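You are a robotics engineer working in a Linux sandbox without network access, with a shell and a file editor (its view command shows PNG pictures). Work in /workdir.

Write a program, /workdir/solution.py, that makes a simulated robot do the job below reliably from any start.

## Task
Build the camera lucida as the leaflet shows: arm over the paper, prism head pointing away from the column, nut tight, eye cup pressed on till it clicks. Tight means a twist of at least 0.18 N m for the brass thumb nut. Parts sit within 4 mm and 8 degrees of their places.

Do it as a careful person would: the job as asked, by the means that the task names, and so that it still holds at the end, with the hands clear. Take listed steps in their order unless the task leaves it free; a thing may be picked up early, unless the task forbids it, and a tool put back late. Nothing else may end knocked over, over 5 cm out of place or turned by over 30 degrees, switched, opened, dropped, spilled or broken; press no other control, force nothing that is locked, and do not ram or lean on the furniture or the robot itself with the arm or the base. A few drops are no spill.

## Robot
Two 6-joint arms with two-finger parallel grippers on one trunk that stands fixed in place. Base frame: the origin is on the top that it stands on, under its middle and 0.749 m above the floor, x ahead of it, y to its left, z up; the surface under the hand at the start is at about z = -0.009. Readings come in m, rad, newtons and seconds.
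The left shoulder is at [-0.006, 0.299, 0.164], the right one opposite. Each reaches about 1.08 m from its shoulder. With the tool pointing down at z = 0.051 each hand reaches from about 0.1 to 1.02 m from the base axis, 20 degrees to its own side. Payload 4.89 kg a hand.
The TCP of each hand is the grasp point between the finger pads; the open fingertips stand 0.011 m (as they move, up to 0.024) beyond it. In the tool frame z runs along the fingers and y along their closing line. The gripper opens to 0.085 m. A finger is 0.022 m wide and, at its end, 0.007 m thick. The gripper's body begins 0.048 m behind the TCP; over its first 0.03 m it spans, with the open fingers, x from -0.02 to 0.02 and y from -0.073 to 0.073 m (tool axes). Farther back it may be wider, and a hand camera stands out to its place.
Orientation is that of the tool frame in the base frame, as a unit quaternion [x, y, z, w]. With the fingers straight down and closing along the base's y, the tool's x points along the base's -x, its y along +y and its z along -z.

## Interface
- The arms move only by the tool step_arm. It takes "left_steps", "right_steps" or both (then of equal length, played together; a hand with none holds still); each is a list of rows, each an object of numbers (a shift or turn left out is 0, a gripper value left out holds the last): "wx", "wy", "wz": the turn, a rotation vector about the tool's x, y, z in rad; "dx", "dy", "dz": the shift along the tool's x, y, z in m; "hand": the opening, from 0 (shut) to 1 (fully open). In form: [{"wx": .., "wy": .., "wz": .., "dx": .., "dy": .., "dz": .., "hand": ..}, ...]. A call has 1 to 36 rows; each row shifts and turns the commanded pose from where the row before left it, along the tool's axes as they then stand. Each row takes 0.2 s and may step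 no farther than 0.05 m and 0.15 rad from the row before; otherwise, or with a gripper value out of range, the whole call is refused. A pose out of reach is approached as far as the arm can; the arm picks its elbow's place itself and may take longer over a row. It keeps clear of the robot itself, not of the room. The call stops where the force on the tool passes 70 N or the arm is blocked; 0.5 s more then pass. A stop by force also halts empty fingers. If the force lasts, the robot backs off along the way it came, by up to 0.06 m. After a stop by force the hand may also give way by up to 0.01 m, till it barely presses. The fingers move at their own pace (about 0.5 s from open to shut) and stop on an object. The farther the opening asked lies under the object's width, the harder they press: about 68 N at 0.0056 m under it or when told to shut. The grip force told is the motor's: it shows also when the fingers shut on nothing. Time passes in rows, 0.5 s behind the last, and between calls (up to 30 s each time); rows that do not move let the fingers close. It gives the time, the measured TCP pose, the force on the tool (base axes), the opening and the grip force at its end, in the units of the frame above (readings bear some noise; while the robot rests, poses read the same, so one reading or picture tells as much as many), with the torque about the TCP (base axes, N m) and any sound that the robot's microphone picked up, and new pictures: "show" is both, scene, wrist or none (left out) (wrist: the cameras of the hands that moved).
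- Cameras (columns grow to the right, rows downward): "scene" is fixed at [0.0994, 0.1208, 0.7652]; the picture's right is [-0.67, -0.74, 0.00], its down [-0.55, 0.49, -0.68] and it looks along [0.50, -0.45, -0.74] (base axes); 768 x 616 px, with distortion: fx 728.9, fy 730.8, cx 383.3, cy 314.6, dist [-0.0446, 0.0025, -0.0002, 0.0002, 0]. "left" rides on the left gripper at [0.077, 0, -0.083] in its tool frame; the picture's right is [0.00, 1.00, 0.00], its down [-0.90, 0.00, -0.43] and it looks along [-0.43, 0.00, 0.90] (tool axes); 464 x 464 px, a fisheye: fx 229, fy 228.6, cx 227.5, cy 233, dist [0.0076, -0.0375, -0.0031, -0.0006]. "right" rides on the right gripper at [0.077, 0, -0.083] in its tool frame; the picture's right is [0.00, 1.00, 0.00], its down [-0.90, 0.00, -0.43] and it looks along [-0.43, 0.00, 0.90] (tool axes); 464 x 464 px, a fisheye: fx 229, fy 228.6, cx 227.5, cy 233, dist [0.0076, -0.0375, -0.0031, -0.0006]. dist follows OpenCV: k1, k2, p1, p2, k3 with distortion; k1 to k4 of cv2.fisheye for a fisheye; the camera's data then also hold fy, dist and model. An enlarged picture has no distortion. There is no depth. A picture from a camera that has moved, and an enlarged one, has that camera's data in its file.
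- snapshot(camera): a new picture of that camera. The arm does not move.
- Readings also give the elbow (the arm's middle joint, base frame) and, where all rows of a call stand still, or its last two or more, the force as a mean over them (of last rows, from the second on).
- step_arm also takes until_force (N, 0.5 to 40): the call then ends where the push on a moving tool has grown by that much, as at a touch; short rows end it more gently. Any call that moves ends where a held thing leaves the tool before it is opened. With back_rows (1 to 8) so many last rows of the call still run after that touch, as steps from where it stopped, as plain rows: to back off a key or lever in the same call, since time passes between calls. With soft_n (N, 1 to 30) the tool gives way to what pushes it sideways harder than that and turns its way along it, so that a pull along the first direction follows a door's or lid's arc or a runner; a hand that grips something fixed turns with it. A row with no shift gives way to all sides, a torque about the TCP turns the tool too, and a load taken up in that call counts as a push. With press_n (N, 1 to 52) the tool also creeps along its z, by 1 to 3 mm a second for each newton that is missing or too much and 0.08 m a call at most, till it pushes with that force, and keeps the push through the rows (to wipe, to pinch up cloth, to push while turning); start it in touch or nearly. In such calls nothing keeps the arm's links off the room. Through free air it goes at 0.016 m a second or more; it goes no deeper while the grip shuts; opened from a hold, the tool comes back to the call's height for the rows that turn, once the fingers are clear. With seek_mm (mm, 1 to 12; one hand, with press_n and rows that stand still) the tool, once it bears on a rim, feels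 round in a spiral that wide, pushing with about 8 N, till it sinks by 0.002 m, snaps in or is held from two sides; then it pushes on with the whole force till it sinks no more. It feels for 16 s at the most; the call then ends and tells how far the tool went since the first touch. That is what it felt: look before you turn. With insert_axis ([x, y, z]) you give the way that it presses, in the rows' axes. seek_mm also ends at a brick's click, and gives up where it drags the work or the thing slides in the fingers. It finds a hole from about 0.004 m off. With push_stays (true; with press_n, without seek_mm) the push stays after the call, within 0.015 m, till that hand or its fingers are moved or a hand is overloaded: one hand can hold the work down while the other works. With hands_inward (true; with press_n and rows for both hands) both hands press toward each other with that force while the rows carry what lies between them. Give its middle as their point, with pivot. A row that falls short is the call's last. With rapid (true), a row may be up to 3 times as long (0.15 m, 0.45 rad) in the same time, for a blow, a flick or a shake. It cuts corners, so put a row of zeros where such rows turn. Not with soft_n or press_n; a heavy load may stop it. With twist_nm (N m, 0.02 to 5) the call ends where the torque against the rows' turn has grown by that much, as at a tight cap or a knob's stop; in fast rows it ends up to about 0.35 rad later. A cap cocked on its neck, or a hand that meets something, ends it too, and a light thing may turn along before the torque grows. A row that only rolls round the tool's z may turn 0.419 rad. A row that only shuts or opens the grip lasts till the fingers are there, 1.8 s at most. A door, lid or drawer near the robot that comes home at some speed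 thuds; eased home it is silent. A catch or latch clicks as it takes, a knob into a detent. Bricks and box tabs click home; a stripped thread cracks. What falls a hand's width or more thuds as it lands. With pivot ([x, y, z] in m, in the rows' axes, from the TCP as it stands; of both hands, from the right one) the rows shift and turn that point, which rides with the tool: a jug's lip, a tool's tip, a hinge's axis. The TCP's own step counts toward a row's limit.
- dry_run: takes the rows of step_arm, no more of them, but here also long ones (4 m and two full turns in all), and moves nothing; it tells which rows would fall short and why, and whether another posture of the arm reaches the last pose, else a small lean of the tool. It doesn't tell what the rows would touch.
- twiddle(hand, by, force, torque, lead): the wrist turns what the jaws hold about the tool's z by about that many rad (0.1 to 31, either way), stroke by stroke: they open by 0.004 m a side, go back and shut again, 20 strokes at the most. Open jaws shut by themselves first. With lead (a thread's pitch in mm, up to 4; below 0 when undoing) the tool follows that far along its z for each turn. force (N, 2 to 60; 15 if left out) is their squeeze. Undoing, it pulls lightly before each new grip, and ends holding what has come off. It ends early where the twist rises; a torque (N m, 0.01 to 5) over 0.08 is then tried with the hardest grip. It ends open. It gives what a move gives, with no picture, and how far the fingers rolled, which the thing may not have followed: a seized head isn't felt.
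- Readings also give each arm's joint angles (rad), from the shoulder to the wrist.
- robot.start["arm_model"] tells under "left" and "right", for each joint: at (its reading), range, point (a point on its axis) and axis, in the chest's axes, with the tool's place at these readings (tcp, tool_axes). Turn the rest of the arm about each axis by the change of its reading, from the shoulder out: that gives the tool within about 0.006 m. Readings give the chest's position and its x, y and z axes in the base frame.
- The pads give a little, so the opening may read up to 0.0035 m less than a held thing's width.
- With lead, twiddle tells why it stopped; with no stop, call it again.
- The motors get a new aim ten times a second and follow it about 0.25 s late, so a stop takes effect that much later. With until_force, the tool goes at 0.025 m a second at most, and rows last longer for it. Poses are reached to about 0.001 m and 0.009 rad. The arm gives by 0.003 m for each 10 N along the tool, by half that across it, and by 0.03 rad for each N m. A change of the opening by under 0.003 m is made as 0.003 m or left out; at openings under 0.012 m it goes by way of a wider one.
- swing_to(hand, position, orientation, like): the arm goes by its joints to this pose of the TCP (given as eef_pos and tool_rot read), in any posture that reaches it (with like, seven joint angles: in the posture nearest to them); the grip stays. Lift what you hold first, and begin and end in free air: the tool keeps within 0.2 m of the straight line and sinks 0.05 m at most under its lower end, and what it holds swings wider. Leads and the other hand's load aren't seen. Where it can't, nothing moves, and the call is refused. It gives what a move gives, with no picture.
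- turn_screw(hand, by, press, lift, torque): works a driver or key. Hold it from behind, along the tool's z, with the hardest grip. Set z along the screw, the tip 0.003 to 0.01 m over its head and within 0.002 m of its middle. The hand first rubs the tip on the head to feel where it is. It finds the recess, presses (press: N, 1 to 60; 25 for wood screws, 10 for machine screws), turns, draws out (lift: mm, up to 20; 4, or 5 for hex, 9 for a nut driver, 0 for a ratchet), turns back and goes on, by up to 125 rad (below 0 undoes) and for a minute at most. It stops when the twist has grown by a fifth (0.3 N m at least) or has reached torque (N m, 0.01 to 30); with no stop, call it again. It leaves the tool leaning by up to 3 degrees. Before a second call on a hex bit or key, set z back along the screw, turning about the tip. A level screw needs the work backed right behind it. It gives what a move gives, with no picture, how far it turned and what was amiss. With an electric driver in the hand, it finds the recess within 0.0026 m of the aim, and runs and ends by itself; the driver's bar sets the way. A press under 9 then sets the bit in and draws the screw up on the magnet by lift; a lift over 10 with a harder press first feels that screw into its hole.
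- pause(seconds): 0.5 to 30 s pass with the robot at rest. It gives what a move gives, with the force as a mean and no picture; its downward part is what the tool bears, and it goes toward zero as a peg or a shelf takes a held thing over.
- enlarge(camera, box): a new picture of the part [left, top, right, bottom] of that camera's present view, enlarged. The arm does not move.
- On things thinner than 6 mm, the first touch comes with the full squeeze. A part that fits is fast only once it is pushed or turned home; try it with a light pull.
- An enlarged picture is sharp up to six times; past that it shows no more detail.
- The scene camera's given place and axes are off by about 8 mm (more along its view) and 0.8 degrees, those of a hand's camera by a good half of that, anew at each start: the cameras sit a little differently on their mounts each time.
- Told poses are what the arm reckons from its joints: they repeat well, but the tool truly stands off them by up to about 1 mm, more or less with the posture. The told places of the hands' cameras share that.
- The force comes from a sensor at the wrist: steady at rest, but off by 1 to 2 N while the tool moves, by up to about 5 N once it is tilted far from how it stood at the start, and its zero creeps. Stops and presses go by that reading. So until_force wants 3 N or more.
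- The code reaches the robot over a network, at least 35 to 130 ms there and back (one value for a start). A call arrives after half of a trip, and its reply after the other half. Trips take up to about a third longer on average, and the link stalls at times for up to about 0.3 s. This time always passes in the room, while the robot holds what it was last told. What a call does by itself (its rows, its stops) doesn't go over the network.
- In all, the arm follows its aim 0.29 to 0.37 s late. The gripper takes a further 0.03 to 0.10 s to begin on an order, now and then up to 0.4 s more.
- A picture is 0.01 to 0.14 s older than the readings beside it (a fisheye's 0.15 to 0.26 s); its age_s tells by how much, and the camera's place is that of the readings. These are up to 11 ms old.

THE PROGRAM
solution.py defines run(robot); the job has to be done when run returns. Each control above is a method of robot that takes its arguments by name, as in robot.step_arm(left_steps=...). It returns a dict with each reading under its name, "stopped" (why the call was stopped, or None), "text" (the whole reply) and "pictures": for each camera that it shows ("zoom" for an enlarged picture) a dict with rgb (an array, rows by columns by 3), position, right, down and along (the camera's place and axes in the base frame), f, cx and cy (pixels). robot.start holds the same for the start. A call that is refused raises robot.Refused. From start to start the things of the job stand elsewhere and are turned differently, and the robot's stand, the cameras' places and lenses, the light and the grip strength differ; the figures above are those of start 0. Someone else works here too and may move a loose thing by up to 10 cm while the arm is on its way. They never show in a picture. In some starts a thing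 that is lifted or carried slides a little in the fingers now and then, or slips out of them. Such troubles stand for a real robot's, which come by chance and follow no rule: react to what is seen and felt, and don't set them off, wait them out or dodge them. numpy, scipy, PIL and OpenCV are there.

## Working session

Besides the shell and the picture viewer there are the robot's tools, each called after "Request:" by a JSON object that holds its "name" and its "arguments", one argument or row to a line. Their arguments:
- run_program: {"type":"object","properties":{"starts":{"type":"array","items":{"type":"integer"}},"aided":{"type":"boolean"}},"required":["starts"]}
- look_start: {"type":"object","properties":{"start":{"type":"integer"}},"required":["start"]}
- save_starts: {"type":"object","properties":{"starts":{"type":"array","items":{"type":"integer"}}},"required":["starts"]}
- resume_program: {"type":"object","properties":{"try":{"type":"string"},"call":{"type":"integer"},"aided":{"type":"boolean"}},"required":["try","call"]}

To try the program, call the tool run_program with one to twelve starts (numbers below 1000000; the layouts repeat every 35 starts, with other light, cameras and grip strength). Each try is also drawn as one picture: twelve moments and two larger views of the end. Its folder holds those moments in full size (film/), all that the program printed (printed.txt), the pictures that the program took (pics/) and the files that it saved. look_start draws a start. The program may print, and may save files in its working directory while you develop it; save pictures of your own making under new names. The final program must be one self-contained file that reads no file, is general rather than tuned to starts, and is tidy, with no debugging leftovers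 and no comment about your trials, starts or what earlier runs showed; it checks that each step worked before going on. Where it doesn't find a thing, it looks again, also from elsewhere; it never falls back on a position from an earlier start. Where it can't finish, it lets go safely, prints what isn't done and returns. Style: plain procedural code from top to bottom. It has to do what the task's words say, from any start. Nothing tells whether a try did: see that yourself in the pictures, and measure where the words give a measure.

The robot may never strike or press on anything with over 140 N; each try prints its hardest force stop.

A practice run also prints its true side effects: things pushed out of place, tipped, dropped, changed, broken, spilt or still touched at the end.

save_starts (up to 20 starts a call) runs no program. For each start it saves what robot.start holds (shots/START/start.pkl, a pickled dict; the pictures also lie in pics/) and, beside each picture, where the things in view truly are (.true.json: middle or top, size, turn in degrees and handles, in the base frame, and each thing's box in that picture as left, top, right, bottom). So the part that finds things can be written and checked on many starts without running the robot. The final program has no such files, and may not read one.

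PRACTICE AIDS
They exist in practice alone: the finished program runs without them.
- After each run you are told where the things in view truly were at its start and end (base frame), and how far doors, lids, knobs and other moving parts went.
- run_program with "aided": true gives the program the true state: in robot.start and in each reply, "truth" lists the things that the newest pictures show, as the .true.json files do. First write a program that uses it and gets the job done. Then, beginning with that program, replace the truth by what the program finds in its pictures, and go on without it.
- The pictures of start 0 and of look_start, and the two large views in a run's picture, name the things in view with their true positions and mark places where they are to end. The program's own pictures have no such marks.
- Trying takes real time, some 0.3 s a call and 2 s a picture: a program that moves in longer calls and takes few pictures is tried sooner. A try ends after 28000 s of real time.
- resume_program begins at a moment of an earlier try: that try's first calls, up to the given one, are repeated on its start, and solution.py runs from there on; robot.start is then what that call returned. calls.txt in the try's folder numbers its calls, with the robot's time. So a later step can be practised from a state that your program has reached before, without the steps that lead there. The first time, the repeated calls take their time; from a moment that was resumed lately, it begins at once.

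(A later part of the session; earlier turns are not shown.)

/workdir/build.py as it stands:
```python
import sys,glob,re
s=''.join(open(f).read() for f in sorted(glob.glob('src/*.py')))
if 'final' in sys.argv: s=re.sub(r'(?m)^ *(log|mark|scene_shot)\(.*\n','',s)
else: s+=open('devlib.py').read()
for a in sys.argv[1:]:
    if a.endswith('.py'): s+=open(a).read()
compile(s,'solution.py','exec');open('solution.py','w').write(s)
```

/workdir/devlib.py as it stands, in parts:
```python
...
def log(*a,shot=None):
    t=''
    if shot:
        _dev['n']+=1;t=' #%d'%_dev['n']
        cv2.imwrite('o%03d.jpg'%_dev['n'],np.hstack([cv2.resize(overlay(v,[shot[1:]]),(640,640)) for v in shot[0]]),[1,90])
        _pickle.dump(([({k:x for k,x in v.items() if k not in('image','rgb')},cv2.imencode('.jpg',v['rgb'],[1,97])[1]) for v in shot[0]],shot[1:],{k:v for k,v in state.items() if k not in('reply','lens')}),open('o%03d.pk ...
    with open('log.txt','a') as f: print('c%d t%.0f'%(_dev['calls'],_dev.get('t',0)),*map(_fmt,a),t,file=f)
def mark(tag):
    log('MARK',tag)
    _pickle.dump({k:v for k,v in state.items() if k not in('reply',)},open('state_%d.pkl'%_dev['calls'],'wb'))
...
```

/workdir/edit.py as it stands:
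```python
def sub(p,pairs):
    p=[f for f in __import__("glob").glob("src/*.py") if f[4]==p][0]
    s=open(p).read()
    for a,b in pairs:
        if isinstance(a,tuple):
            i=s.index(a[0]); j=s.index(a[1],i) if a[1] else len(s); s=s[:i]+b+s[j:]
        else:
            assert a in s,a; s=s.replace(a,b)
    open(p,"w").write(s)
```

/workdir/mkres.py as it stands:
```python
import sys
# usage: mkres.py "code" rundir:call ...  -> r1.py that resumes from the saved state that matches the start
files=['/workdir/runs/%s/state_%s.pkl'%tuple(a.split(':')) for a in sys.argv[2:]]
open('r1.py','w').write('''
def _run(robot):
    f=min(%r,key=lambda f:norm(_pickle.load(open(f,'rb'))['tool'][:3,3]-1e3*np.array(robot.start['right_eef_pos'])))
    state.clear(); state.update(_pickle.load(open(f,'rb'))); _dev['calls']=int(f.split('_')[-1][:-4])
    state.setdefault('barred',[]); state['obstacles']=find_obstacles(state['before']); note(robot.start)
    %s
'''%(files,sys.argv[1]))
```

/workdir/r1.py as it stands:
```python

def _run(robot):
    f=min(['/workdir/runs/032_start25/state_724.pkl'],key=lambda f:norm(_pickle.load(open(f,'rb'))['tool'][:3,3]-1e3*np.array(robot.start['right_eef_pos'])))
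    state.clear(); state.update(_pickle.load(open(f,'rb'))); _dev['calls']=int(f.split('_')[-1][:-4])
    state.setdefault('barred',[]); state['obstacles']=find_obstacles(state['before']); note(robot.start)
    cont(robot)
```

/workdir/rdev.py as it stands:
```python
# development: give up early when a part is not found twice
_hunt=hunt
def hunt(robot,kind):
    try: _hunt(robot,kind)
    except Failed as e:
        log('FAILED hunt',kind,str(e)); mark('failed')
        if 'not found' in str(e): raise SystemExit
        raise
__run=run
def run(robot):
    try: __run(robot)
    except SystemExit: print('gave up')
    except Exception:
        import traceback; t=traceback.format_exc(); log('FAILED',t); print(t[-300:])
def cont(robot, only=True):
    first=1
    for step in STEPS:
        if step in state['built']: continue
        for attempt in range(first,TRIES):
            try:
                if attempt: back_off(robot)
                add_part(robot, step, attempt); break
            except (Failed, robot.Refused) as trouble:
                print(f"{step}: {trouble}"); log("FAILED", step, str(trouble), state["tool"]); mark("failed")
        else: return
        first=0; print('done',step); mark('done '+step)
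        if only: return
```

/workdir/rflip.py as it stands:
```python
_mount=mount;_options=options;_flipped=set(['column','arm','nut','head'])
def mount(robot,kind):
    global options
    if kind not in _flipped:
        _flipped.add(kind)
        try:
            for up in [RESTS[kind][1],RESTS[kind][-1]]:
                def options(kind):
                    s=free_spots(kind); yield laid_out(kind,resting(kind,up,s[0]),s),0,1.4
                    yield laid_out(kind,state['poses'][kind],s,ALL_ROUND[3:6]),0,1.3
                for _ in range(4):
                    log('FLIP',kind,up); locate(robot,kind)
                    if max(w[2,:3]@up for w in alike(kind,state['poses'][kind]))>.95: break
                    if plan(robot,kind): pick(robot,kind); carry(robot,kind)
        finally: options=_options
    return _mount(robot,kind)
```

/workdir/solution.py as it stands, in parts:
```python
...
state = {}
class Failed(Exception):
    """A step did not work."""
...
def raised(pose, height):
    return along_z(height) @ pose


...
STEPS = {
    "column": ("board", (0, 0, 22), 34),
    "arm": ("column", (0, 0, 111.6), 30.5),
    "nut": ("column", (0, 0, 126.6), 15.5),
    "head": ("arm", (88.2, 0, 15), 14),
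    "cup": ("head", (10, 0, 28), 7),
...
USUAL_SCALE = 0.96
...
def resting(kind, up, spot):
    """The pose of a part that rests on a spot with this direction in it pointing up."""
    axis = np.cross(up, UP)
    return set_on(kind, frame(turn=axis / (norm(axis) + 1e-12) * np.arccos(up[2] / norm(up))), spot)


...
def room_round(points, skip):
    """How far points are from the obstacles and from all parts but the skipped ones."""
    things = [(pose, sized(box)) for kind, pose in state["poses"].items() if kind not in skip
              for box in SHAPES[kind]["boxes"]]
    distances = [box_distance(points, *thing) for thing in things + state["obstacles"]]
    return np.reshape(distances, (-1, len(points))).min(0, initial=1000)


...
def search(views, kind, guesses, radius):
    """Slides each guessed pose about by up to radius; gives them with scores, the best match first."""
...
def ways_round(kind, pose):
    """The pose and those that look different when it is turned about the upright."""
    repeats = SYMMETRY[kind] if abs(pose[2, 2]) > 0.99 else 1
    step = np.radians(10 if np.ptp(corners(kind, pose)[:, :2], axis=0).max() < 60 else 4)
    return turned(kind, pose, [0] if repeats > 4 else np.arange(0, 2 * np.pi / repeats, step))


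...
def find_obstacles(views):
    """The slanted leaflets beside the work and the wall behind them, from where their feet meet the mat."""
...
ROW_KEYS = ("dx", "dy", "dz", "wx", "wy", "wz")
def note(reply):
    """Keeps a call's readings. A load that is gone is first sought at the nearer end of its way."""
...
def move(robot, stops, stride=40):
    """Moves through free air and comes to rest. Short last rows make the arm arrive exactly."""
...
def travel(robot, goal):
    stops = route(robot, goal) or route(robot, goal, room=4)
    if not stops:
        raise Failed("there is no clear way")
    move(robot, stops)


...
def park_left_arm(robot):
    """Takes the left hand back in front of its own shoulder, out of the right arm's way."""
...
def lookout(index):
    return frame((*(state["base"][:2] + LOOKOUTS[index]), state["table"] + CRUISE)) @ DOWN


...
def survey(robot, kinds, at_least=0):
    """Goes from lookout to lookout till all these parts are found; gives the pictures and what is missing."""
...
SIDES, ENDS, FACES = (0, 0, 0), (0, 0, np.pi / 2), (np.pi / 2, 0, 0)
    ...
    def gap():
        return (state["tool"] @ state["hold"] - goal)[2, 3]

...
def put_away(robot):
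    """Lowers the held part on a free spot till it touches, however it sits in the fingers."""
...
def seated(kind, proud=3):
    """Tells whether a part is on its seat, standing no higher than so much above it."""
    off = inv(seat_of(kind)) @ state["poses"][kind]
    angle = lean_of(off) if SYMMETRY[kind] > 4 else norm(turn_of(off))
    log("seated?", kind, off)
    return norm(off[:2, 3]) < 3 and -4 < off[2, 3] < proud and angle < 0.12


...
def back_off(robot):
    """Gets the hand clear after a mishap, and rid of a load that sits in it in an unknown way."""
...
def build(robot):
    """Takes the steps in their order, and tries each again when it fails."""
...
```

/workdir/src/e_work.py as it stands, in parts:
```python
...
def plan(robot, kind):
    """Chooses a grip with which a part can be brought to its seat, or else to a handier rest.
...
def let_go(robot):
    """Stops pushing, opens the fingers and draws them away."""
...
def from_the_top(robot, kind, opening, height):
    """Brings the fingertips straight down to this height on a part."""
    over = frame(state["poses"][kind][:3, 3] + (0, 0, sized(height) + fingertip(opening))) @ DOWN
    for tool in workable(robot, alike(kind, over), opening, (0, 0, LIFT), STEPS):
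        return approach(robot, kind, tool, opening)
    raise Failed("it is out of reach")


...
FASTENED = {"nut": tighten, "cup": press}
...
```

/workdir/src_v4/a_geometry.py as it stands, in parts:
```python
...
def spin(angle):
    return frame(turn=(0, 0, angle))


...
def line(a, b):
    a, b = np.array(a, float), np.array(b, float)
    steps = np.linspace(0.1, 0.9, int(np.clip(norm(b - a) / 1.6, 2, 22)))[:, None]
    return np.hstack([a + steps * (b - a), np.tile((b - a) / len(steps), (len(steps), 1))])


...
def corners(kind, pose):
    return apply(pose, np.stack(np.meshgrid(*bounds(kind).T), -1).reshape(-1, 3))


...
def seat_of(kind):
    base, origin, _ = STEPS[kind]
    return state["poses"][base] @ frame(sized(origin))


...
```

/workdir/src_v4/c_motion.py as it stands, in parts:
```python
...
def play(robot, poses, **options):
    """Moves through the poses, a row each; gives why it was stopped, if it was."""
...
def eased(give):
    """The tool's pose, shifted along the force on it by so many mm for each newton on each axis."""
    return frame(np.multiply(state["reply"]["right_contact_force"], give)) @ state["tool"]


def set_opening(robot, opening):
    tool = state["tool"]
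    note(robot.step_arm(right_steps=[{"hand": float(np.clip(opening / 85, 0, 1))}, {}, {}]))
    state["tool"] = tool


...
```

View /workdir/m1.png

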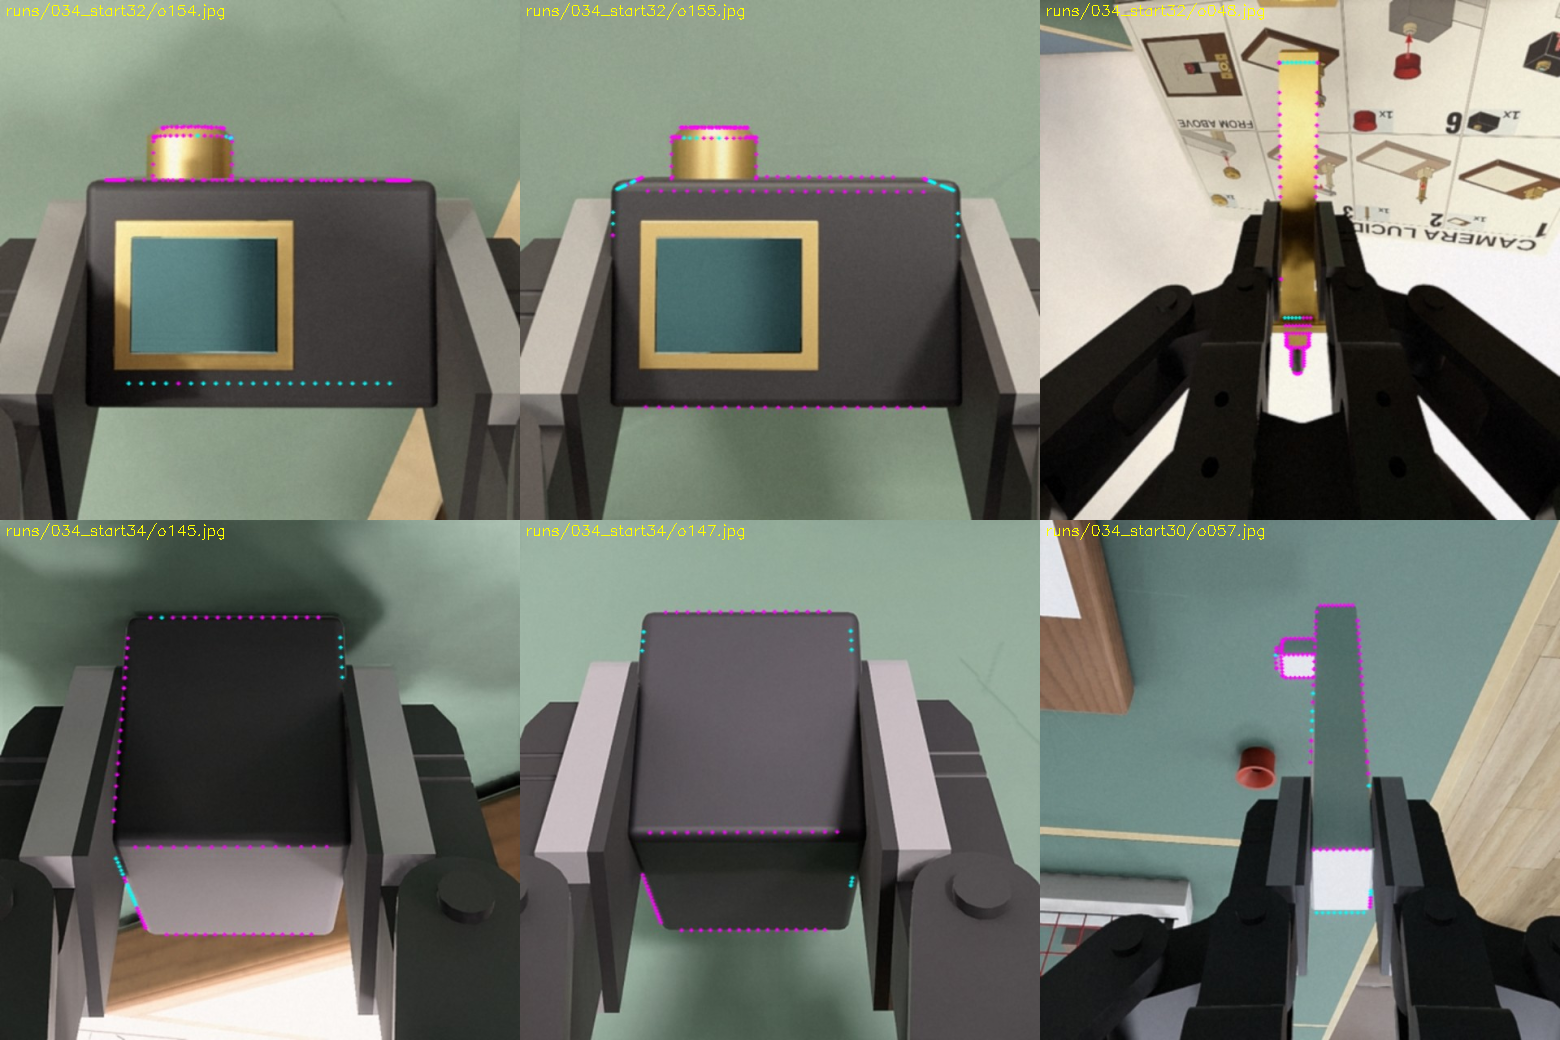

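```bash
cd /workdir && python3 - <<'E'
from edit import sub
sub('e',[('''    if gap() > enough:
        raise Failed("it did not go all''','''    if gap() > enough and not state["clicked"]:
        raise Failed("it did not go all'''),
('''    views, missing = survey(robot, ["board", "holder"], 3)''','''    state["before"], missing = survey(robot, ["board", "holder"], 3)'''),
('find_obstacles(views)','find_obstacles(state["before"])'),
(('def run(robot):',None),'''def run(robot):
    shoulder = np.add(robot.start["chest position"], robot.start["arm_model"]["right"]["point"][0])
    state.clear()
    state.update({
        "base": 1000 * shoulder,
        "lens": robot.start["pictures"]["right"],
        "calibrated": False,         # until then, the next three are first guesses
        "mount": np.eye(4),          # the camera's true pose against its told one
        "scale": USUAL_SCALE,
        "table": -5.0,
        "poses": {},
        "obstacles": [],
        "far end": np.inf,           # how far ahead the kit reaches
        "before": [],                # wide pictures from before the present step
        "built": [],
        "held": None,
        "barred": [],                # grips that failed
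        "clicked": False,
    })
    note(robot.start)
    try:
        park_left_arm(robot)
        move(robot, [raised(state["tool"], max(350 - state["tool"][2, 3], 0)), raised(lookout(0), 70)])
        build(robot)
        back_off(robot)
        if state["held"]:
            put_away(robot)
        travel(robot, lookout(0))
    except (Failed, robot.Refused) as trouble:
        print(trouble)
    undone = [kind for kind in STEPS if kind not in state["built"] or not seated(kind, 4)]
    print("Not done: " + ", ".join(undone) if undone else "The camera lucida is built.")
''')])
E
python3 build.py final; wc -l solution.py; awk 'length>120{print FILENAME":"FNR": "length" "$0}' solution.py; python3 -m pyflakes solution.py 2>&1 | head; python3 -m pycodestyle --max-line-length=120 solution.py 2>&1 | head -3
```

```text
1423 solution.py
solution.py:477: 123     ranked = [search([view], kind, [pose for up in rests for pose in ways_round(kind, resting(kind, up, spot))], radius)[0]
solution.py:638: 122     elbow = state["base"] + (along * reach + np.sqrt(max(425 ** 2 - along ** 2, 0)) * np.cross(reach, side)) / norm(reach)
solution.py:980: 124     "arm": [((x, 0, 7.5), turn, width, 180) for x in (34, 48, 20, 60, 4, 82) for turn, width in ((SIDES, 26), (FACES, 15))],
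solution.py:1145: 122     shift = max(shifts, key=lambda way: sum(room_round(points + k * way + (0, 0, 8), [kind]).min() / k for k in (0.3, 1)))
python3.13: No module named pyflakes
python3.13: No module named pycodestyle
```

```bash
cd /workdir && python3 - <<'E'
from edit import sub
sub('b',[('''    ranked = [search([view], kind, [pose for up in rests for pose in ways_round(kind, resting(kind, up, spot))], radius)[0]
              for spot in spots[:720 // radius]]
''','''    ranked = []
    for spot in spots[:720 // radius]:
        guesses = [pose for up in rests for pose in ways_round(kind, resting(kind, up, spot))]
        ranked.append(search([view], kind, guesses, radius)[0])
''')])
sub('c',[('''    elbow = state["base"] + (along * reach + np.sqrt(max(425 ** 2 - along ** 2, 0)) * np.cross(reach, side)) / norm(reach)
''','''    above = np.sqrt(max(UPPER_ARM ** 2 - along ** 2, 0))
    elbow = state["base"] + (along * reach + above * np.cross(reach, side)) / norm(reach)
'''),
('(425 ** 2 - 392 ** 2)','(UPPER_ARM ** 2 - FOREARM ** 2)'),
('''ROLL_LIMIT = 2.95
''','''UPPER_ARM, FOREARM = 425, 392
WRIST_BACK, WRIST_ASIDE = 242, 134       # the wrist's place behind the TCP and beside the arm's plane
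ROLL_LIMIT = 2.95
'''),
('(0, 0, -242)','(0, 0, -WRIST_BACK)'),
('np.arcsin(134 / max(np.hypot(x, y), 134))','np.arcsin(WRIST_ASIDE / max(np.hypot(x, y), WRIST_ASIDE))'),
('''    robot.step_arm(left_steps=[dict(zip(ROW_KEYS, step.tolist()))] * count)
''','''    stopped = robot.step_arm(left_steps=[dict(zip(ROW_KEYS, step.tolist()))] * count)["stopped"]
    if stopped:
        raise Failed(f"the left arm was stopped ({stopped})")
''')])
sub('e',[('''    "arm": [((x, 0, 7.5), turn, width, 180) for x in (34, 48, 20, 60, 4, 82) for turn, width in ((SIDES, 26), (FACES, 15))],
''','''    "arm": [((x, 0, 7.5), turn, width, 180)
            for x in (34, 48, 20, 60, 4, 82) for turn, width in ((SIDES, 26), (FACES, 15))],
'''),
('''    shift = max(shifts, key=lambda way: sum(room_round(points + k * way + (0, 0, 8), [kind]).min() / k for k in (0.3, 1)))
''','''    rooms = [sum(room_round(points + k * way + (0, 0, 8), [kind]).min() / k for k in (0.3, 1)) for way in shifts]
    shift = shifts[np.argmax(rooms)]
''')])
E
cat > lint.py <<'E'
import ast,re,collections
s=open('solution.py').read();t=ast.parse(s)
loads=collections.Counter(n.id for n in ast.walk(t) if isinstance(n,ast.Name) and isinstance(n.ctx,ast.Load))
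tops=set()
for n in t.body:
    names=[n.name] if isinstance(n,(ast.FunctionDef,ast.ClassDef)) else [a.asname or a.name for a in n.names] if isinstance(n,(ast.Import,ast.ImportFrom)) else [x.id for g in getattr(n,'targets',[]) for x in ast.walk(g) if isinstance(x,ast.Name)]
    tops|=set(names)
    for x in names:
        if not loads[x] and x!='run': print('unused',x)
for f in ast.walk(t):
    if isinstance(f,ast.FunctionDef):
        st={n.id for n in ast.walk(f) if isinstance(n,ast.Name) and isinstance(n.ctx,ast.Store)}|{a.arg for a in f.args.args}
        ld={n.id for n in ast.walk(f) if isinstance(n,ast.Name) and isinstance(n.ctx,ast.Load)}
        if st-ld-{'_'}: print('unused local',f.name,st-ld-{'_'})
        if st&tops: print('shadows',f.name,st&tops)
for i,l in enumerate(s.split('\n'),1):
    if len(l)>120: print('long',i)
E
python3 build.py final; python3 lint.py
```

```text
shadows oblong {'corners'}
shadows set_on {'spot'}
shadows resting {'spot'}
shadows search {'plan'}
shadows colour_map {'plan'}
shadows candidates {'spot'}
shadows fit_all_round {'play'}
shadows recognise {'spot'}
```

```bash
cd /workdir && python3 - <<'E'
from edit import sub
sub('a',[('''    corners = [(x0, -y, z), (x1, -y, z), (x1, y, z), (x0, y, z)]
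    return {"edges": [line(corners[i - 1], corners[i]) for i in range(4)]}''','''    ends = [(x0, -y, z), (x1, -y, z), (x1, y, z), (x0, y, z)]
    return {"edges": [line(ends[i - 1], ends[i]) for i in range(4)]}''')])
sub('b',[('    play = (0.4','    leeway = (0.4'),('[view], play, 1)','[view], leeway, 1)')])
sub('d',[('def spot(robot','def find_upright(robot'),('spot(robot, view, "column")','find_upright(robot, view, "column")'),('not spot(robot, views[-1]','not find_upright(robot, views[-1]')])
sub('e',[('def plan(robot','def plan_grip(robot'),('grip = plan(robot','grip = plan_grip(robot')])
E
sed -i 's/g=plan(/g=plan_grip(/' tplan.py; sed -i 's/if plan(/if plan_grip(/' rflip.py; python3 build.py final; python3 lint.py; rm -rf src_v4; cp -r src src_v4
```

```text
(no output)
```

Request:
{"name": "run_program", "arguments": {
  "starts": [1001,1002,1003,1004,1005,1006,1007,1008,1009,1010]
}}

```text
start 1001: the program ran to its end; ended at 3277 s after 1821 calls; force stops 0; side effects: none; picture: runs/035_start1001/film.png
truly, at the start (base frame, m): lucida board middle [0.48, -0.459, 0.023], turned -170.0 degrees; brass column middle [0.69, -0.46, 0.069], turned -177.0 degrees; prism arm middle [0.373, -0.253, 0.011], turned 133.0 degrees; prism head middle [0.293, -0.389, 0.013], turned 55.0 degrees; brass thumb nut middle [0.662, -0.389, 0.005], turned 76.0 degrees; eye cup middle [0.587, -0.316, 0.005], turned -150.0 degrees; leaflet middle [0.479, -0.724, 0.13], turned 178.0 degrees; column holder middle [0.69, -0.46, 0.01], turned -177.0 degrees; black thumb nut middle [0.823, -0.323, 0.005], turned 176.0 degrees
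truly, at the end (base frame, m): lucida board middle [0.48, -0.461, 0.023], turned -171.0 degrees; brass column middle [0.56, -0.448, 0.084], turned -170.0 degrees; prism arm middle [0.524, -0.454, 0.135], turned -171.0 degrees; prism head middle [0.293, -0.389, 0.013], turned 55.0 degrees; brass thumb nut middle [0.56, -0.448, 0.144], turned 128.0 degrees; eye cup middle [0.587, -0.316, 0.005], turned -150.0 degrees; column holder middle [0.69, -0.46, 0.01], turned -177.0 degrees; black thumb nut middle [0.823, -0.323, 0.005], turned 176.0 degrees; grid pane middle [0.85, -0.465, 0.052], turned -94.0 degrees; pane holder middle [0.849, -0.465, 0.009], turned 176.0 degrees; leaflet middle [0.479, -0.724, 0.13], turned 178.0 degrees; black thumb nut middle [0.887, -0.337, 0.005], turned 176.0 degrees
nut: it did not get tight
nut: it did not get tight
nut: it did not get tight
nut: it did not get tight
nut: it did not get tight
nut: it did not get tight
nut: it did not get tight
nut: it did not get tight
nut: it did not get tight
nut: it did not get tight
Not done: nut, head, cup

start 1002: the program ran to its end; ended at 953 s after 513 calls; force stops 0; side effects: none; picture: runs/035_start1002/film.png
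truly, at the start (base frame, m): lucida board middle [0.463, -0.454, 0.022], turned -5.0 degrees; brass column middle [0.64, -0.432, 0.068], turned 169.0 degrees; prism arm middle [0.597, -0.267, 0.009], turned -107.0 degrees; prism head middle [0.258, -0.27, 0.012], turned 124.0 degrees; brass thumb nut middle [0.307, -0.408, 0.003], turned 58.0 degrees; eye cup middle [0.426, -0.233, 0.003], turned 119.0 degrees; leaflet middle [0.524, -0.685, 0.129], turned 179.0 degrees; column holder middle [0.64, -0.432, 0.008], turned 169.0 degrees; grid pane middle [0.816, -0.445, 0.057], turned -90.0 degrees
truly, at the end (base frame, m): lucida board middle [0.464, -0.454, 0.022], turned -5.0 degrees; brass column middle [0.382, -0.446, 0.083], turned 175.0 degrees; prism arm middle [0.419, -0.45, 0.134], turned -6.0 degrees; prism head middle [0.465, -0.455, 0.151], turned -5.0 degrees; brass thumb nut middle [0.383, -0.447, 0.143], turned 91.0 degrees; eye cup middle [0.474, -0.456, 0.168], turned 114.0 degrees; column holder middle [0.64, -0.432, 0.008], turned 169.0 degrees; grid pane middle [0.816, -0.445, 0.057], turned -90.0 degrees; black thumb nut middle [0.78, -0.305, 0.003], turned 180.0 degrees; leaflet middle [0.524, -0.685, 0.129], turned 179.0 degrees; pane holder middle [0.814, -0.445, 0.008], turned 180.0 degrees; black thumb nut middle [0.845, -0.315, 0.003], turned 180.0 degrees
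The nut took 0.30 N m.
The camera lucida is built.

start 1003: the program ran to its end; ended at 868 s after 466 calls; force stops 0; side effects: none; picture: runs/035_start1003/film.png
truly, at the start (base frame, m): lucida board middle [0.508, -0.417, 0.019], turned 178.0 degrees; brass column middle [0.697, -0.453, 0.065], turned 166.0 degrees; prism arm middle [0.693, -0.305, 0.006], turned -143.0 degrees; prism head middle [0.602, -0.239, 0.009], turned 132.0 degrees; brass thumb nut middle [0.383, -0.198, 0.0], turned -110.0 degrees; eye cup middle [0.343, -0.318, 0.001], turned -124.0 degrees; leaflet middle [0.488, -0.648, 0.122], turned -173.0 degrees; column holder middle [0.697, -0.453, 0.006], turned 166.0 degrees
truly, at the end (base frame, m): lucida board middle [0.508, -0.417, 0.019], turned 178.0 degrees; brass column middle [0.59, -0.42, 0.081], turned 178.0 degrees; prism arm middle [0.553, -0.419, 0.132], turned 178.0 degrees; prism head middle [0.507, -0.417, 0.149], turned 178.0 degrees; brass thumb nut middle [0.589, -0.421, 0.141], turned 177.0 degrees; eye cup middle [0.497, -0.417, 0.166], turned -109.0 degrees; column holder middle [0.697, -0.453, 0.006], turned 166.0 degrees; leaflet middle [0.488, -0.648, 0.122], turned -173.0 degrees; grid pane middle [0.903, -0.368, 0.05], turned -88.0 degrees; black thumb nut middle [0.86, -0.23, 0.0], turned -178.0 degrees; pane holder middle [0.901, -0.368, 0.004], turned -178.0 degrees
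The nut took 0.28 N m.
The camera lucida is built.

start 1004: the program ran to its end; ended at 869 s after 473 calls; force stops 0; side effects: none; picture: runs/035_start1004/film.png
truly, at the start (base frame, m): lucida board middle [0.474, -0.443, 0.02], turned 168.0 degrees; brass column middle [0.662, -0.514, 0.066], turned 177.0 degrees; prism arm middle [0.549, -0.279, 0.008], turned -91.0 degrees; prism head middle [0.301, -0.455, 0.011], turned -16.0 degrees; brass thumb nut middle [0.598, -0.218, 0.002], turned -122.0 degrees; eye cup middle [0.352, -0.283, 0.002], turned -84.0 degrees; leaflet middle [0.502, -0.661, 0.126], turned 178.0 degrees; column holder middle [0.662, -0.514, 0.007], turned 177.0 degrees
truly, at the end (base frame, m): lucida board middle [0.474, -0.443, 0.02], turned 168.0 degrees; brass column middle [0.554, -0.46, 0.081], turned 168.0 degrees; prism arm middle [0.518, -0.452, 0.133], turned 168.0 degrees; prism head middle [0.473, -0.442, 0.149], turned 168.0 degrees; brass thumb nut middle [0.554, -0.46, 0.141], turned 100.0 degrees; eye cup middle [0.464, -0.44, 0.167], turned -99.0 degrees; column holder middle [0.662, -0.514, 0.007], turned 177.0 degrees; leaflet middle [0.502, -0.661, 0.126], turned 178.0 degrees; black thumb nut middle [0.819, -0.304, 0.002], turned 178.0 degrees; grid pane middle [0.851, -0.445, 0.052], turned -92.0 degrees; pane holder middle [0.849, -0.445, 0.006], turned 178.0 degrees; black thumb nut middle [0.884, -0.316, 0.002], turned 178.0 degrees
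The nut took 0.30 N m.
The camera lucida is built.

start 1005: the program ran to its end; ended at 922 s after 532 calls; force stops 0; side effects: none; picture: runs/035_start1005/film.png
truly, at the start (base frame, m): lucida board middle [0.522, -0.376, 0.025], turned 178.0 degrees; brass column middle [0.728, -0.308, 0.072], turned 178.0 degrees; prism arm middle [0.604, -0.209, 0.012], turned -17.0 degrees; prism head middle [0.345, -0.321, 0.014], turned -68.0 degrees; brass thumb nut middle [0.315, -0.194, 0.005], turned -161.0 degrees; eye cup middle [0.491, -0.224, 0.006], turned 173.0 degrees; leaflet middle [0.63, -0.591, 0.13], turned -172.0 degrees; column holder middle [0.728, -0.308, 0.011], turned 178.0 degrees
truly, at the end (base frame, m): lucida board middle [0.569, -0.364, 0.025], turned -179.0 degrees; brass column middle [0.654, -0.362, 0.087], turned -179.0 degrees; prism arm middle [0.615, -0.363, 0.14], turned -179.0 degrees; prism head middle [0.568, -0.364, 0.157], turned -180.0 degrees; brass thumb nut middle [0.653, -0.362, 0.149], turned 180.0 degrees; eye cup middle [0.558, -0.364, 0.175], turned 172.0 degrees; leaflet middle [0.63, -0.591, 0.13], turned -172.0 degrees; column holder middle [0.728, -0.308, 0.011], turned 178.0 degrees; grid pane middle [0.9, -0.313, 0.052], turned -83.0 degrees; black thumb nut middle [0.847, -0.178, 0.005], turned -173.0 degrees; pane holder middle [0.899, -0.313, 0.009], turned -173.0 degrees
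getting ready: the board was not seen well enough to calibrate the camera
The nut took 0.29 N m.
The camera lucida is built.

start 1006: the program ran to its end; ended at 862 s after 487 calls; force stops 0; side effects: none; picture: runs/035_start1006/film.png
truly, at the start (base frame, m): lucida board middle [0.446, -0.303, 0.019], turned 173.0 degrees; brass column middle [0.626, -0.378, 0.064], turned -176.0 degrees; prism arm middle [0.735, -0.339, 0.006], turned -166.0 degrees; prism head middle [0.601, -0.179, 0.009], turned 155.0 degrees; brass thumb nut middle [0.305, -0.456, 0.0], turned -113.0 degrees; eye cup middle [0.499, -0.464, 0.001], turned -31.0 degrees; leaflet middle [0.444, -0.606, 0.117], turned -177.0 degrees; column holder middle [0.626, -0.378, 0.006], turned -176.0 degrees
truly, at the end (base frame, m): lucida board middle [0.446, -0.303, 0.019], turned 173.0 degrees; brass column middle [0.526, -0.313, 0.079], turned 173.0 degrees; prism arm middle [0.489, -0.309, 0.13], turned 172.0 degrees; prism head middle [0.445, -0.303, 0.146], turned 172.0 degrees; brass thumb nut middle [0.525, -0.314, 0.138], turned -96.0 degrees; eye cup middle [0.435, -0.302, 0.163], turned -3.0 degrees; column holder middle [0.626, -0.378, 0.006], turned -176.0 degrees; leaflet middle [0.444, -0.606, 0.117], turned -177.0 degrees; grid pane middle [0.845, -0.305, 0.046], turned -87.0 degrees; pane holder middle [0.843, -0.305, 0.004], turned -177.0 degrees; black thumb nut middle [0.8, -0.167, 0.0], turned -177.0 degrees
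The nut took 0.27 N m.
The camera lucida is built.

start 1007: the program ran to its end; ended at 863 s after 479 calls; force stops 0; side effects: none; picture: runs/035_start1007/film.png
truly, at the start (base frame, m): lucida board middle [0.377, -0.363, 0.021], turned 111.0 degrees; brass column middle [0.605, -0.429, 0.068], turned 144.0 degrees; prism arm middle [0.541, -0.529, 0.008], turned -33.0 degrees; prism head middle [0.18, -0.275, 0.011], turned 14.0 degrees; brass thumb nut middle [0.334, -0.529, 0.001], turned 72.0 degrees; eye cup middle [0.204, -0.421, 0.002], turned -20.0 degrees; leaflet middle [0.38, -0.707, 0.126], turned 165.0 degrees
truly, at the end (base frame, m): lucida board middle [0.378, -0.363, 0.021], turned 111.0 degrees; brass column middle [0.409, -0.441, 0.083], turned 111.0 degrees; prism arm middle [0.396, -0.405, 0.136], turned 111.0 degrees; prism head middle [0.379, -0.361, 0.152], turned 111.0 degrees; brass thumb nut middle [0.409, -0.44, 0.144], turned -19.0 degrees; eye cup middle [0.375, -0.352, 0.17], turned -64.0 degrees; column holder middle [0.605, -0.429, 0.007], turned 144.0 degrees; black thumb nut middle [0.792, -0.386, 0.001], turned 170.0 degrees; grid pane middle [0.805, -0.53, 0.055], turned -100.0 degrees; pane holder middle [0.803, -0.53, 0.006], turned 170.0 degrees; black thumb nut middle [0.854, -0.407, 0.001], turned 170.0 degrees; leaflet middle [0.38, -0.707, 0.126], turned 165.0 degrees
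The nut took 0.29 N m.
The camera lucida is built.

start 1008: the program ran to its end; ended at 1839 s after 1056 calls; force stops 0; side effects: none; picture: runs/035_start1008/film.png
truly, at the start (base frame, m): lucida board middle [0.41, -0.4, 0.024], turned -161.0 degrees; brass column middle [0.7, -0.276, 0.07], turned -168.0 degrees; prism arm middle [0.686, -0.402, 0.011], turned -88.0 degrees; prism head middle [0.542, -0.214, 0.014], turned 100.0 degrees; brass thumb nut middle [0.353, -0.258, 0.005], turned -14.0 degrees; eye cup middle [0.56, -0.147, 0.005], turned -13.0 degrees; leaflet middle [0.597, -0.632, 0.132], turned -173.0 degrees; column holder middle [0.7, -0.276, 0.011], turned -168.0 degrees
truly, at the end (base frame, m): lucida board middle [0.41, -0.4, 0.024], turned -162.0 degrees; brass column middle [0.488, -0.374, 0.085], turned -162.0 degrees; prism arm middle [0.452, -0.385, 0.137], turned -162.0 degrees; prism head middle [0.408, -0.399, 0.153], turned -163.0 degrees; brass thumb nut middle [0.487, -0.374, 0.145], turned -145.0 degrees; eye cup middle [0.399, -0.402, 0.171], turned -95.0 degrees; column holder middle [0.7, -0.276, 0.011], turned -168.0 degrees; leaflet middle [0.597, -0.632, 0.132], turned -173.0 degrees; grid pane middle [0.915, -0.351, 0.053], turned -86.0 degrees; black thumb nut middle [0.87, -0.214, 0.005], turned -176.0 degrees
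arm: it slipped out of the fingers
nut: it has been moved
nut: it slipped out of the fingers
The nut took 0.23 N m.
cup: it slipped out of the fingers
cup: it slipped out of the fingers
The camera lucida is built.

start 1009: the program ran to its end; ended at 1220 s after 598 calls; force stops 0; side effects: none; picture: runs/035_start1009/film.png
truly, at the start (base frame, m): lucida board middle [0.453, -0.436, 0.024], turned -178.0 degrees; brass column middle [0.637, -0.425, 0.071], turned -175.0 degrees; prism arm middle [0.667, -0.314, 0.011], turned 102.0 degrees; prism head middle [0.55, -0.229, 0.013], turned 87.0 degrees; brass thumb nut middle [0.234, -0.236, 0.004], turned -1.0 degrees; eye cup middle [0.473, -0.307, 0.005], turned -119.0 degrees; leaflet middle [0.47, -0.66, 0.129], turned 180.0 degrees; column holder middle [0.637, -0.425, 0.01], turned -175.0 degrees; black thumb nut middle [0.792, -0.261, 0.004], turned 179.0 degrees
truly, at the end (base frame, m): lucida board middle [0.357, -0.43, 0.024], turned -178.0 degrees; brass column middle [0.442, -0.427, 0.086], turned -178.0 degrees; prism arm middle [0.403, -0.428, 0.139], turned -178.0 degrees; prism head middle [0.356, -0.429, 0.156], turned -180.0 degrees; brass thumb nut middle [0.441, -0.427, 0.148], turned -44.0 degrees; eye cup middle [0.346, -0.429, 0.174], turned -170.0 degrees; column holder middle [0.637, -0.425, 0.01], turned -175.0 degrees; grid pane middle [0.827, -0.402, 0.055], turned -91.0 degrees; leaflet middle [0.47, -0.66, 0.129], turned 180.0 degrees; black thumb nut middle [0.792, -0.261, 0.004], turned 179.0 degrees; pane holder middle [0.826, -0.402, 0.009], turned 179.0 degrees; black thumb nut middle [0.857, -0.272, 0.004], turned 179.0 degrees
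getting ready: the board was not seen well enough to calibrate the camera
The nut took 0.34 N m.
The camera lucida is built.

start 1010: the program ran to its end; ended at 935 s after 530 calls; force stops 0; side effects: none; picture: runs/035_start1010/film.png
truly, at the start (base frame, m): lucida board middle [0.444, -0.471, 0.024], turned 175.0 degrees; brass column middle [0.613, -0.567, 0.071], turned 178.0 degrees; prism arm middle [0.709, -0.327, 0.011], turned 56.0 degrees; prism head middle [0.245, -0.439, 0.014], turned -89.0 degrees; brass thumb nut middle [0.307, -0.338, 0.005], turned 142.0 degrees; eye cup middle [0.623, -0.343, 0.005], turned -153.0 degrees; leaflet middle [0.404, -0.715, 0.124], turned 171.0 degrees
truly, at the end (base frame, m): lucida board middle [0.418, -0.53, 0.024], turned 174.0 degrees; brass column middle [0.502, -0.538, 0.087], turned 174.0 degrees; prism arm middle [0.463, -0.535, 0.14], turned 174.0 degrees; prism head middle [0.417, -0.53, 0.156], turned 174.0 degrees; brass thumb nut middle [0.501, -0.538, 0.148], turned 120.0 degrees; eye cup middle [0.407, -0.528, 0.175], turned -149.0 degrees; column holder middle [0.613, -0.567, 0.011], turned 178.0 degrees; black thumb nut middle [0.806, -0.355, 0.005], turned 173.0 degrees; grid pane middle [0.826, -0.498, 0.054], turned -97.0 degrees; pane holder middle [0.824, -0.498, 0.009], turned 173.0 degrees; black thumb nut middle [0.869, -0.373, 0.005], turned 173.0 degrees; leaflet middle [0.404, -0.715, 0.124], turned 171.0 degrees
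getting ready: the board was not seen well enough to calibrate the camera
The nut took 0.27 N m.
The camera lucida is built.
```

```bash
cd /workdir && cat > r2.py <<'E'
_tighten=tighten
def _t(robot):
    try: _tighten(robot)
    finally: mark('end'); raise SystemExit
FASTENED['nut']=_t
E
python3 build.py r2.py rdev.py
```

```text
(no output)
```

Request:
{"name": "run_program", "arguments": {
  "starts": [1001],
  "aided": true
}}

```text
start 1001: the program ran to its end; ended at 737 s after 355 calls; force stops 0; side effects: none; picture: runs/036_start1001/film.png
truly, at the start (base frame, m): lucida board middle [0.48, -0.459, 0.023], turned -170.0 degrees; brass column middle [0.69, -0.46, 0.069], turned -177.0 degrees; prism arm middle [0.373, -0.253, 0.011], turned 133.0 degrees; prism head middle [0.293, -0.389, 0.013], turned 55.0 degrees; brass thumb nut middle [0.662, -0.389, 0.005], turned 76.0 degrees; eye cup middle [0.587, -0.316, 0.005], turned -150.0 degrees; leaflet middle [0.479, -0.724, 0.13], turned 178.0 degrees; column holder middle [0.69, -0.46, 0.01], turned -177.0 degrees; black thumb nut middle [0.823, -0.323, 0.005], turned 176.0 degrees
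truly, at the end (base frame, m): lucida board middle [0.48, -0.459, 0.023], turned -170.0 degrees; brass column middle [0.56, -0.444, 0.084], turned -169.0 degrees; prism arm middle [0.524, -0.451, 0.135], turned -169.0 degrees; prism head middle [0.293, -0.389, 0.013], turned 55.0 degrees; brass thumb nut middle [0.56, -0.444, 0.144], turned 134.0 degrees; eye cup middle [0.587, -0.316, 0.005], turned -150.0 degrees; column holder middle [0.69, -0.46, 0.01], turned -177.0 degrees; leaflet middle [0.479, -0.724, 0.13], turned 178.0 degrees; grid pane middle [0.85, -0.465, 0.052], turned -94.0 degrees; pane holder middle [0.849, -0.465, 0.009], turned 176.0 degrees; black thumb nut middle [0.823, -0.323, 0.005], turned 176.0 degrees; black thumb nut middle [0.887, -0.337, 0.005], turned 176.0 degrees
gave up
```

```bash
cd /workdir && W=200 ./lg 036_start1001 "twi|seated. nut|MARK|hold nut|  !" 40
```

```text
c2 t7 MARK getting ready 
c55 t70 MARK column 
c113 t162 MARK arm 
c175 t261 MARK nut 
c196 t302 seated? nut <-109.76 -35.52 -140.44|-1.2 0.7 166.1> 
c205 t316 hold nut 0.92 opening 23.90 20.50 change <0.10 0.06 0.12|-0.3 0.0 -0.0>  #29
c207 t318 hold nut 0.91 opening 23.90 21.50 change <-0.03 -0.00 0.08|-0.2 0.0 -0.0>  #30
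c211 t326 hold nut 0.92 opening 23.90 20.80 change <0.01 0.00 0.02|-0.0 0.0 -0.0>  #31
c214 t328 hold nut 0.92 opening 23.90 21.20 change <-0.01 -0.00 0.02|-0.1 0.0 -0.0>  #33
c239 t358 seated? nut <0.15 0.08 6.44|-0.1 -0.7 0.3> 
c239 t358 MARK fasten nut 
c246 t438 twiddle None 18.33 <-1.05 0.17 31.03|0.6 -0.7 177.4>v 
c247 t498 twiddle None 15.71 <-2.74 0.70 27.41|0.1 0.2 177.5>v 
c248 t553 twiddle the twist at the wrist rose to the torque asked for 9.83 <-1.17 -0.81 24.73|0.4 -0.1 -62.0>v 
c252 t563 twist 14 [-0.01] sunk 4.19 21.90 
c284 t620 twiddle the twist at the wrist rose to the torque asked for 0.00 <-0.40 0.69 27.96|0.3 -0.2 -38.2>v 
c295 t643 twist 7 [0.02 0.01 0.07 0.12 0.16 0.15 0.12 0.08 0.05] sunk 3.47 21.80 
c327 t701 twiddle the twist at the wrist rose to the torque asked for 0.02 <-0.70 0.31 27.37|0.5 -0.4 -44.5>v 
c330 t708 twist 22 [] sunk 7.35 22.00 
c355 t736 MARK end 
```

```bash
cd /workdir && cat > r2.py <<'E'
def truth(robot,tag):
    r=robot.snapshot(camera='scene')
    log('TRUTH',tag,[(t.get('name'),t.get('turn') or t.get('turned') or [v for k,v in t.items() if 'turn' in k]) for t in r['truth'] if any(w in str(t.get('name')) for w in('brass','board','prism arm'))] or str(r['truth'])[:600])
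def exp(robot):
    truth(robot,'0')
    from_the_top(robot,'nut',16,19)
    zero=state['reply']['right_wrist_torque'][2]
    for force in (5,15,30,50,50):
        play(robot,[eased((0.1,0.1,0))]*8,press_n=force)
        log('press',force,state['reply']['right_contact_force'],state['reply']['right_wrist_torque'],state['opening'],inv(seat_of('nut'))@state['tool'])
    for i in range(10):
        play(robot,[state['tool']@spin(a) for a in (0.02,0.04,0.06,0.06,0.06,0.06)],press_n=50)
        tw=state['reply']['right_wrist_torque'][2]-zero
        log('top',tw,state['reply']['right_contact_force'],state['reply']['right_wrist_torque'],state['opening'],inv(seat_of('nut'))@state['tool'])
        truth(robot,i)
        if tw>.3: break
    let_go(robot)
    truth(robot,'end')
E
python3 mkres.py "exp(robot)" 036_start1001:355 && python3 build.py r2.py r1.py rdev.py
```

```text
(no output)
```

Request:
{"name": "resume_program", "arguments": {
  "try": "036_start1001",
  "call": 355,
  "aided": true
}}

```text
start 1001: the program ran to its end; ended at 795 s after 37 calls; force stops 0; side effects: none; picture: runs/037_start1001/film.png
truly, at the start (base frame, m): lucida board middle [0.48, -0.459, 0.023], turned -170.0 degrees; brass column middle [0.69, -0.46, 0.069], turned -177.0 degrees; prism arm middle [0.373, -0.253, 0.011], turned 133.0 degrees; prism head middle [0.293, -0.389, 0.013], turned 55.0 degrees; brass thumb nut middle [0.662, -0.389, 0.005], turned 76.0 degrees; eye cup middle [0.587, -0.316, 0.005], turned -150.0 degrees; leaflet middle [0.479, -0.724, 0.13], turned 178.0 degrees; column holder middle [0.69, -0.46, 0.01], turned -177.0 degrees; black thumb nut middle [0.823, -0.323, 0.005], turned 176.0 degrees
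truly, at the end (base frame, m): lucida board middle [0.48, -0.459, 0.023], turned -170.0 degrees; brass column middle [0.561, -0.444, 0.084], turned -171.0 degrees; prism arm middle [0.524, -0.45, 0.136], turned -171.0 degrees; prism head middle [0.293, -0.389, 0.013], turned 55.0 degrees; brass thumb nut middle [0.56, -0.444, 0.144], turned 122.0 degrees; eye cup middle [0.587, -0.316, 0.005], turned -150.0 degrees; column holder middle [0.69, -0.46, 0.01], turned -177.0 degrees; leaflet middle [0.479, -0.724, 0.13], turned 178.0 degrees; grid pane middle [0.85, -0.465, 0.052], turned -94.0 degrees; pane holder middle [0.849, -0.465, 0.009], turned 176.0 degrees; black thumb nut middle [0.823, -0.323, 0.005], turned 176.0 degrees; black thumb nut middle [0.887, -0.337, 0.005], turned 176.0 degrees
```

```bash
cd /workdir && W=200 ./lg 037_start1001 "." 40
```

```text
c356 t0 TRUTH 0 [[lucida board []] [brass column []] [prism arm []] [brass thumb nut []]] 
c361 t746 still there nut 0.83 [0.06 0.17 -0.19]  #1
c363 t753 press 5 [1.80 0.20 6.00] [0.07 0.21 0.02] 16.30 <-0.63 0.82 38.67|0.4 -0.3 -33.3>v 
c364 t755 press 15 [1.30 0.60 14.90] [0.15 0.19 0.01] 16.30 <-1.26 1.24 38.57|0.2 -0.3 -33.2>v 
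c365 t758 press 30 [0.40 -0.40 30.60] [0.21 0.30 0.00] 17.30 <-1.80 1.04 38.26|-0.0 0.1 -33.3>v 
c366 t760 press 50 [-3.20 1.30 49.30] [0.13 0.28 -0.06] 18.80 <-2.55 1.39 38.26|-0.1 0.2 -33.3>v 
c367 t762 press 50 [-1.80 1.40 51.50] [0.20 0.29 -0.04] 19.20 <-2.32 1.55 38.26|-0.1 0.1 -33.3>v 
c368 t764 top 0.12 [-2.50 -0.60 50.60] [0.17 0.34 0.14] 19.20 <-2.28 2.26 38.06|-0.3 -0.2 -36.5>v 
c369 t764 TRUTH 0 [[lucida board []] [brass column []] [prism arm []] [brass thumb nut []]] 
c370 t766 top 0.13 [-3.30 0.10 51.50] [0.28 0.37 0.15] 19.20 <-2.55 1.90 38.06|-0.3 0.1 -40.0>v 
c371 t766 TRUTH 1 [[lucida board []] [brass column []] [prism arm []] [brass thumb nut []]] 
c372 t769 top 0.10 [-2.20 -0.90 49.90] [0.25 0.59 0.12] 20.30 <-1.96 2.30 37.76|0.2 -0.0 -43.6>v 
c373 t769 TRUTH 2 [[lucida board []] [brass column []] [prism arm []] [brass thumb nut []]] 
c374 t772 top 0.26 [-3.70 -2.60 49.30] [0.10 0.54 0.28] 22.00 <-1.72 1.94 37.56|0.1 0.1 -46.9>v 
c375 t772 TRUTH 3 [[lucida board []] [brass column []] [prism arm []] [brass thumb nut []]] 
c376 t775 top 0.22 [-2.70 -2.20 50.60] [0.19 0.51 0.24] 18.80 <-1.83 1.96 37.96|0.2 0.0 -50.1>v 
c377 t775 TRUTH 4 [[lucida board []] [brass column []] [prism arm []] [brass thumb nut []]] 
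c378 t778 top 0.19 [-2.60 -2.20 49.30] [0.17 0.46 0.21] 21.30 <-1.71 2.04 37.66|0.1 0.1 -53.8>v 
c379 t778 TRUTH 5 [[lucida board []] [brass column []] [prism arm []] [brass thumb nut []]] 
c380 t780 top 0.19 [-2.50 -0.90 51.10] [-0.03 0.65 0.21] 13.70 <-1.71 2.04 38.46|0.3 0.2 -57.1>v 
c381 t780 TRUTH 6 [[lucida board []] [brass column []] [prism arm []] [brass thumb nut []]] 
c382 t782   ! {'stopped': 'stopped in row 5 (right hand): the held thing left the tool; the commanded pose is now the measured one'} 
c382 t782 top 0.03 [1.40 -1.40 6.30] [0.21 0.27 0.05] 16.70 <-2.07 2.32 38.56|0.7 0.3 -60.2>v 
c383 t782 TRUTH 7 [[lucida board []] [brass column []] [prism arm []] [brass thumb nut []]] 
c384 t784 top -0.01 [-3.20 0.80 49.70] [0.16 0.54 0.01] 16.00 <-3.92 3.28 38.54|0.5 0.6 -63.8>v 
c385 t784 TRUTH 8 [[lucida board []] [brass column []] [prism arm []] [brass thumb nut []]] 
c386 t786 top 0.09 [-3.50 0.00 49.50] [0.21 0.52 0.11] 14.40 <-3.49 3.91 38.35|0.3 0.3 -67.0>v 
c387 t786 TRUTH 9 [[lucida board []] [brass column []] [prism arm []] [brass thumb nut []]] 
c388 t788   ! {'stopped': 'stopped in row 3 (right hand): the held thing left the tool; the commanded pose is now the measured one'} 
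c392 t795 TRUTH end [[lucida board []] [brass column []] [prism arm []] [brass thumb nut []]] 
```

```bash
cd /workdir && head -c 500 shots/21/pics/000_scene.true.json; echo; cat > r2.py <<'E'
def truth(robot):
    r=robot.snapshot(camera='scene')
    return [[v for k,v in t.items() if 'deg' in k or 'yaw' in k] for t in r['truth'] if any(w in str(t.get('name')) for w in('brass','board'))]
def exp(robot):
    log(truth(robot))
    from_the_top(robot,'nut',34,7)
    zero=state['reply']['right_wrist_torque'][2]
    set_opening(robot,10)
    for i in range(36):
        note(robot.step_arm(right_steps=[{'wz':.02},{'wz':.02},{},{},{}]))
        tw=state['reply']['right_wrist_torque'][2]-zero
        log('side',tw,state['reply']['right_contact_force'],state['opening'],state['reply']['right_grip_force'],inv(seat_of('nut'))@state['tool'],truth(robot) if i%4==3 else '')
    let_go(robot)
    log(truth(robot))
E
python3 build.py r2.py r1.py rdev.py
```

```text
{"time_s": 0.0, "things": [{"name": "lucida board", "centre": [0.48, -0.46, 0.023], "size": [0.215, 0.149, 0.052], "yaw": -170.0, "tilt": 0, "foot_top_z": [-0.003, 0.049], "box": [218, 330, 360, 425]}, {"name": "brass column", "centre": [0.69, -0.461, 0.069], "size": [0.022, 0.022, 0.133], "yaw": -177.0, "tilt": 0, "foot_top_z": [0.003, 0.135], "box": [183, 365, 207, 437]}, {"name": "prism arm", "centre": [0.373, -0.253, 0.011], "size": [0.1, 0.024, 0.027], "yaw": 133.0, "tilt": 0, "foot_top_z":
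```

Request:
{"name": "resume_program", "arguments": {
  "try": "036_start1001",
  "call": 355,
  "aided": true
}}

```text
start 1001: the program ran to its end; ended at 823 s after 57 calls; force stops 0; side effects: none; picture: runs/038_start1001/film.png
truly, at the start (base frame, m): lucida board middle [0.48, -0.459, 0.023], turned -170.0 degrees; brass column middle [0.69, -0.46, 0.069], turned -177.0 degrees; prism arm middle [0.373, -0.253, 0.011], turned 133.0 degrees; prism head middle [0.293, -0.389, 0.013], turned 55.0 degrees; brass thumb nut middle [0.662, -0.389, 0.005], turned 76.0 degrees; eye cup middle [0.587, -0.316, 0.005], turned -150.0 degrees; leaflet middle [0.479, -0.724, 0.13], turned 178.0 degrees; column holder middle [0.69, -0.46, 0.01], turned -177.0 degrees; black thumb nut middle [0.823, -0.323, 0.005], turned 176.0 degrees
truly, at the end (base frame, m): lucida board middle [0.48, -0.46, 0.023], turned -170.0 degrees; brass column middle [0.56, -0.447, 0.084], turned -171.0 degrees; prism arm middle [0.524, -0.452, 0.135], turned -171.0 degrees; prism head middle [0.293, -0.389, 0.013], turned 55.0 degrees; brass thumb nut middle [0.56, -0.447, 0.144], turned 127.0 degrees; eye cup middle [0.587, -0.316, 0.005], turned -150.0 degrees; column holder middle [0.69, -0.46, 0.01], turned -177.0 degrees; leaflet middle [0.479, -0.724, 0.13], turned 178.0 degrees; grid pane middle [0.85, -0.465, 0.052], turned -94.0 degrees; pane holder middle [0.849, -0.465, 0.009], turned 176.0 degrees; black thumb nut middle [0.823, -0.323, 0.005], turned 176.0 degrees; black thumb nut middle [0.887, -0.337, 0.005], turned 176.0 degrees
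```

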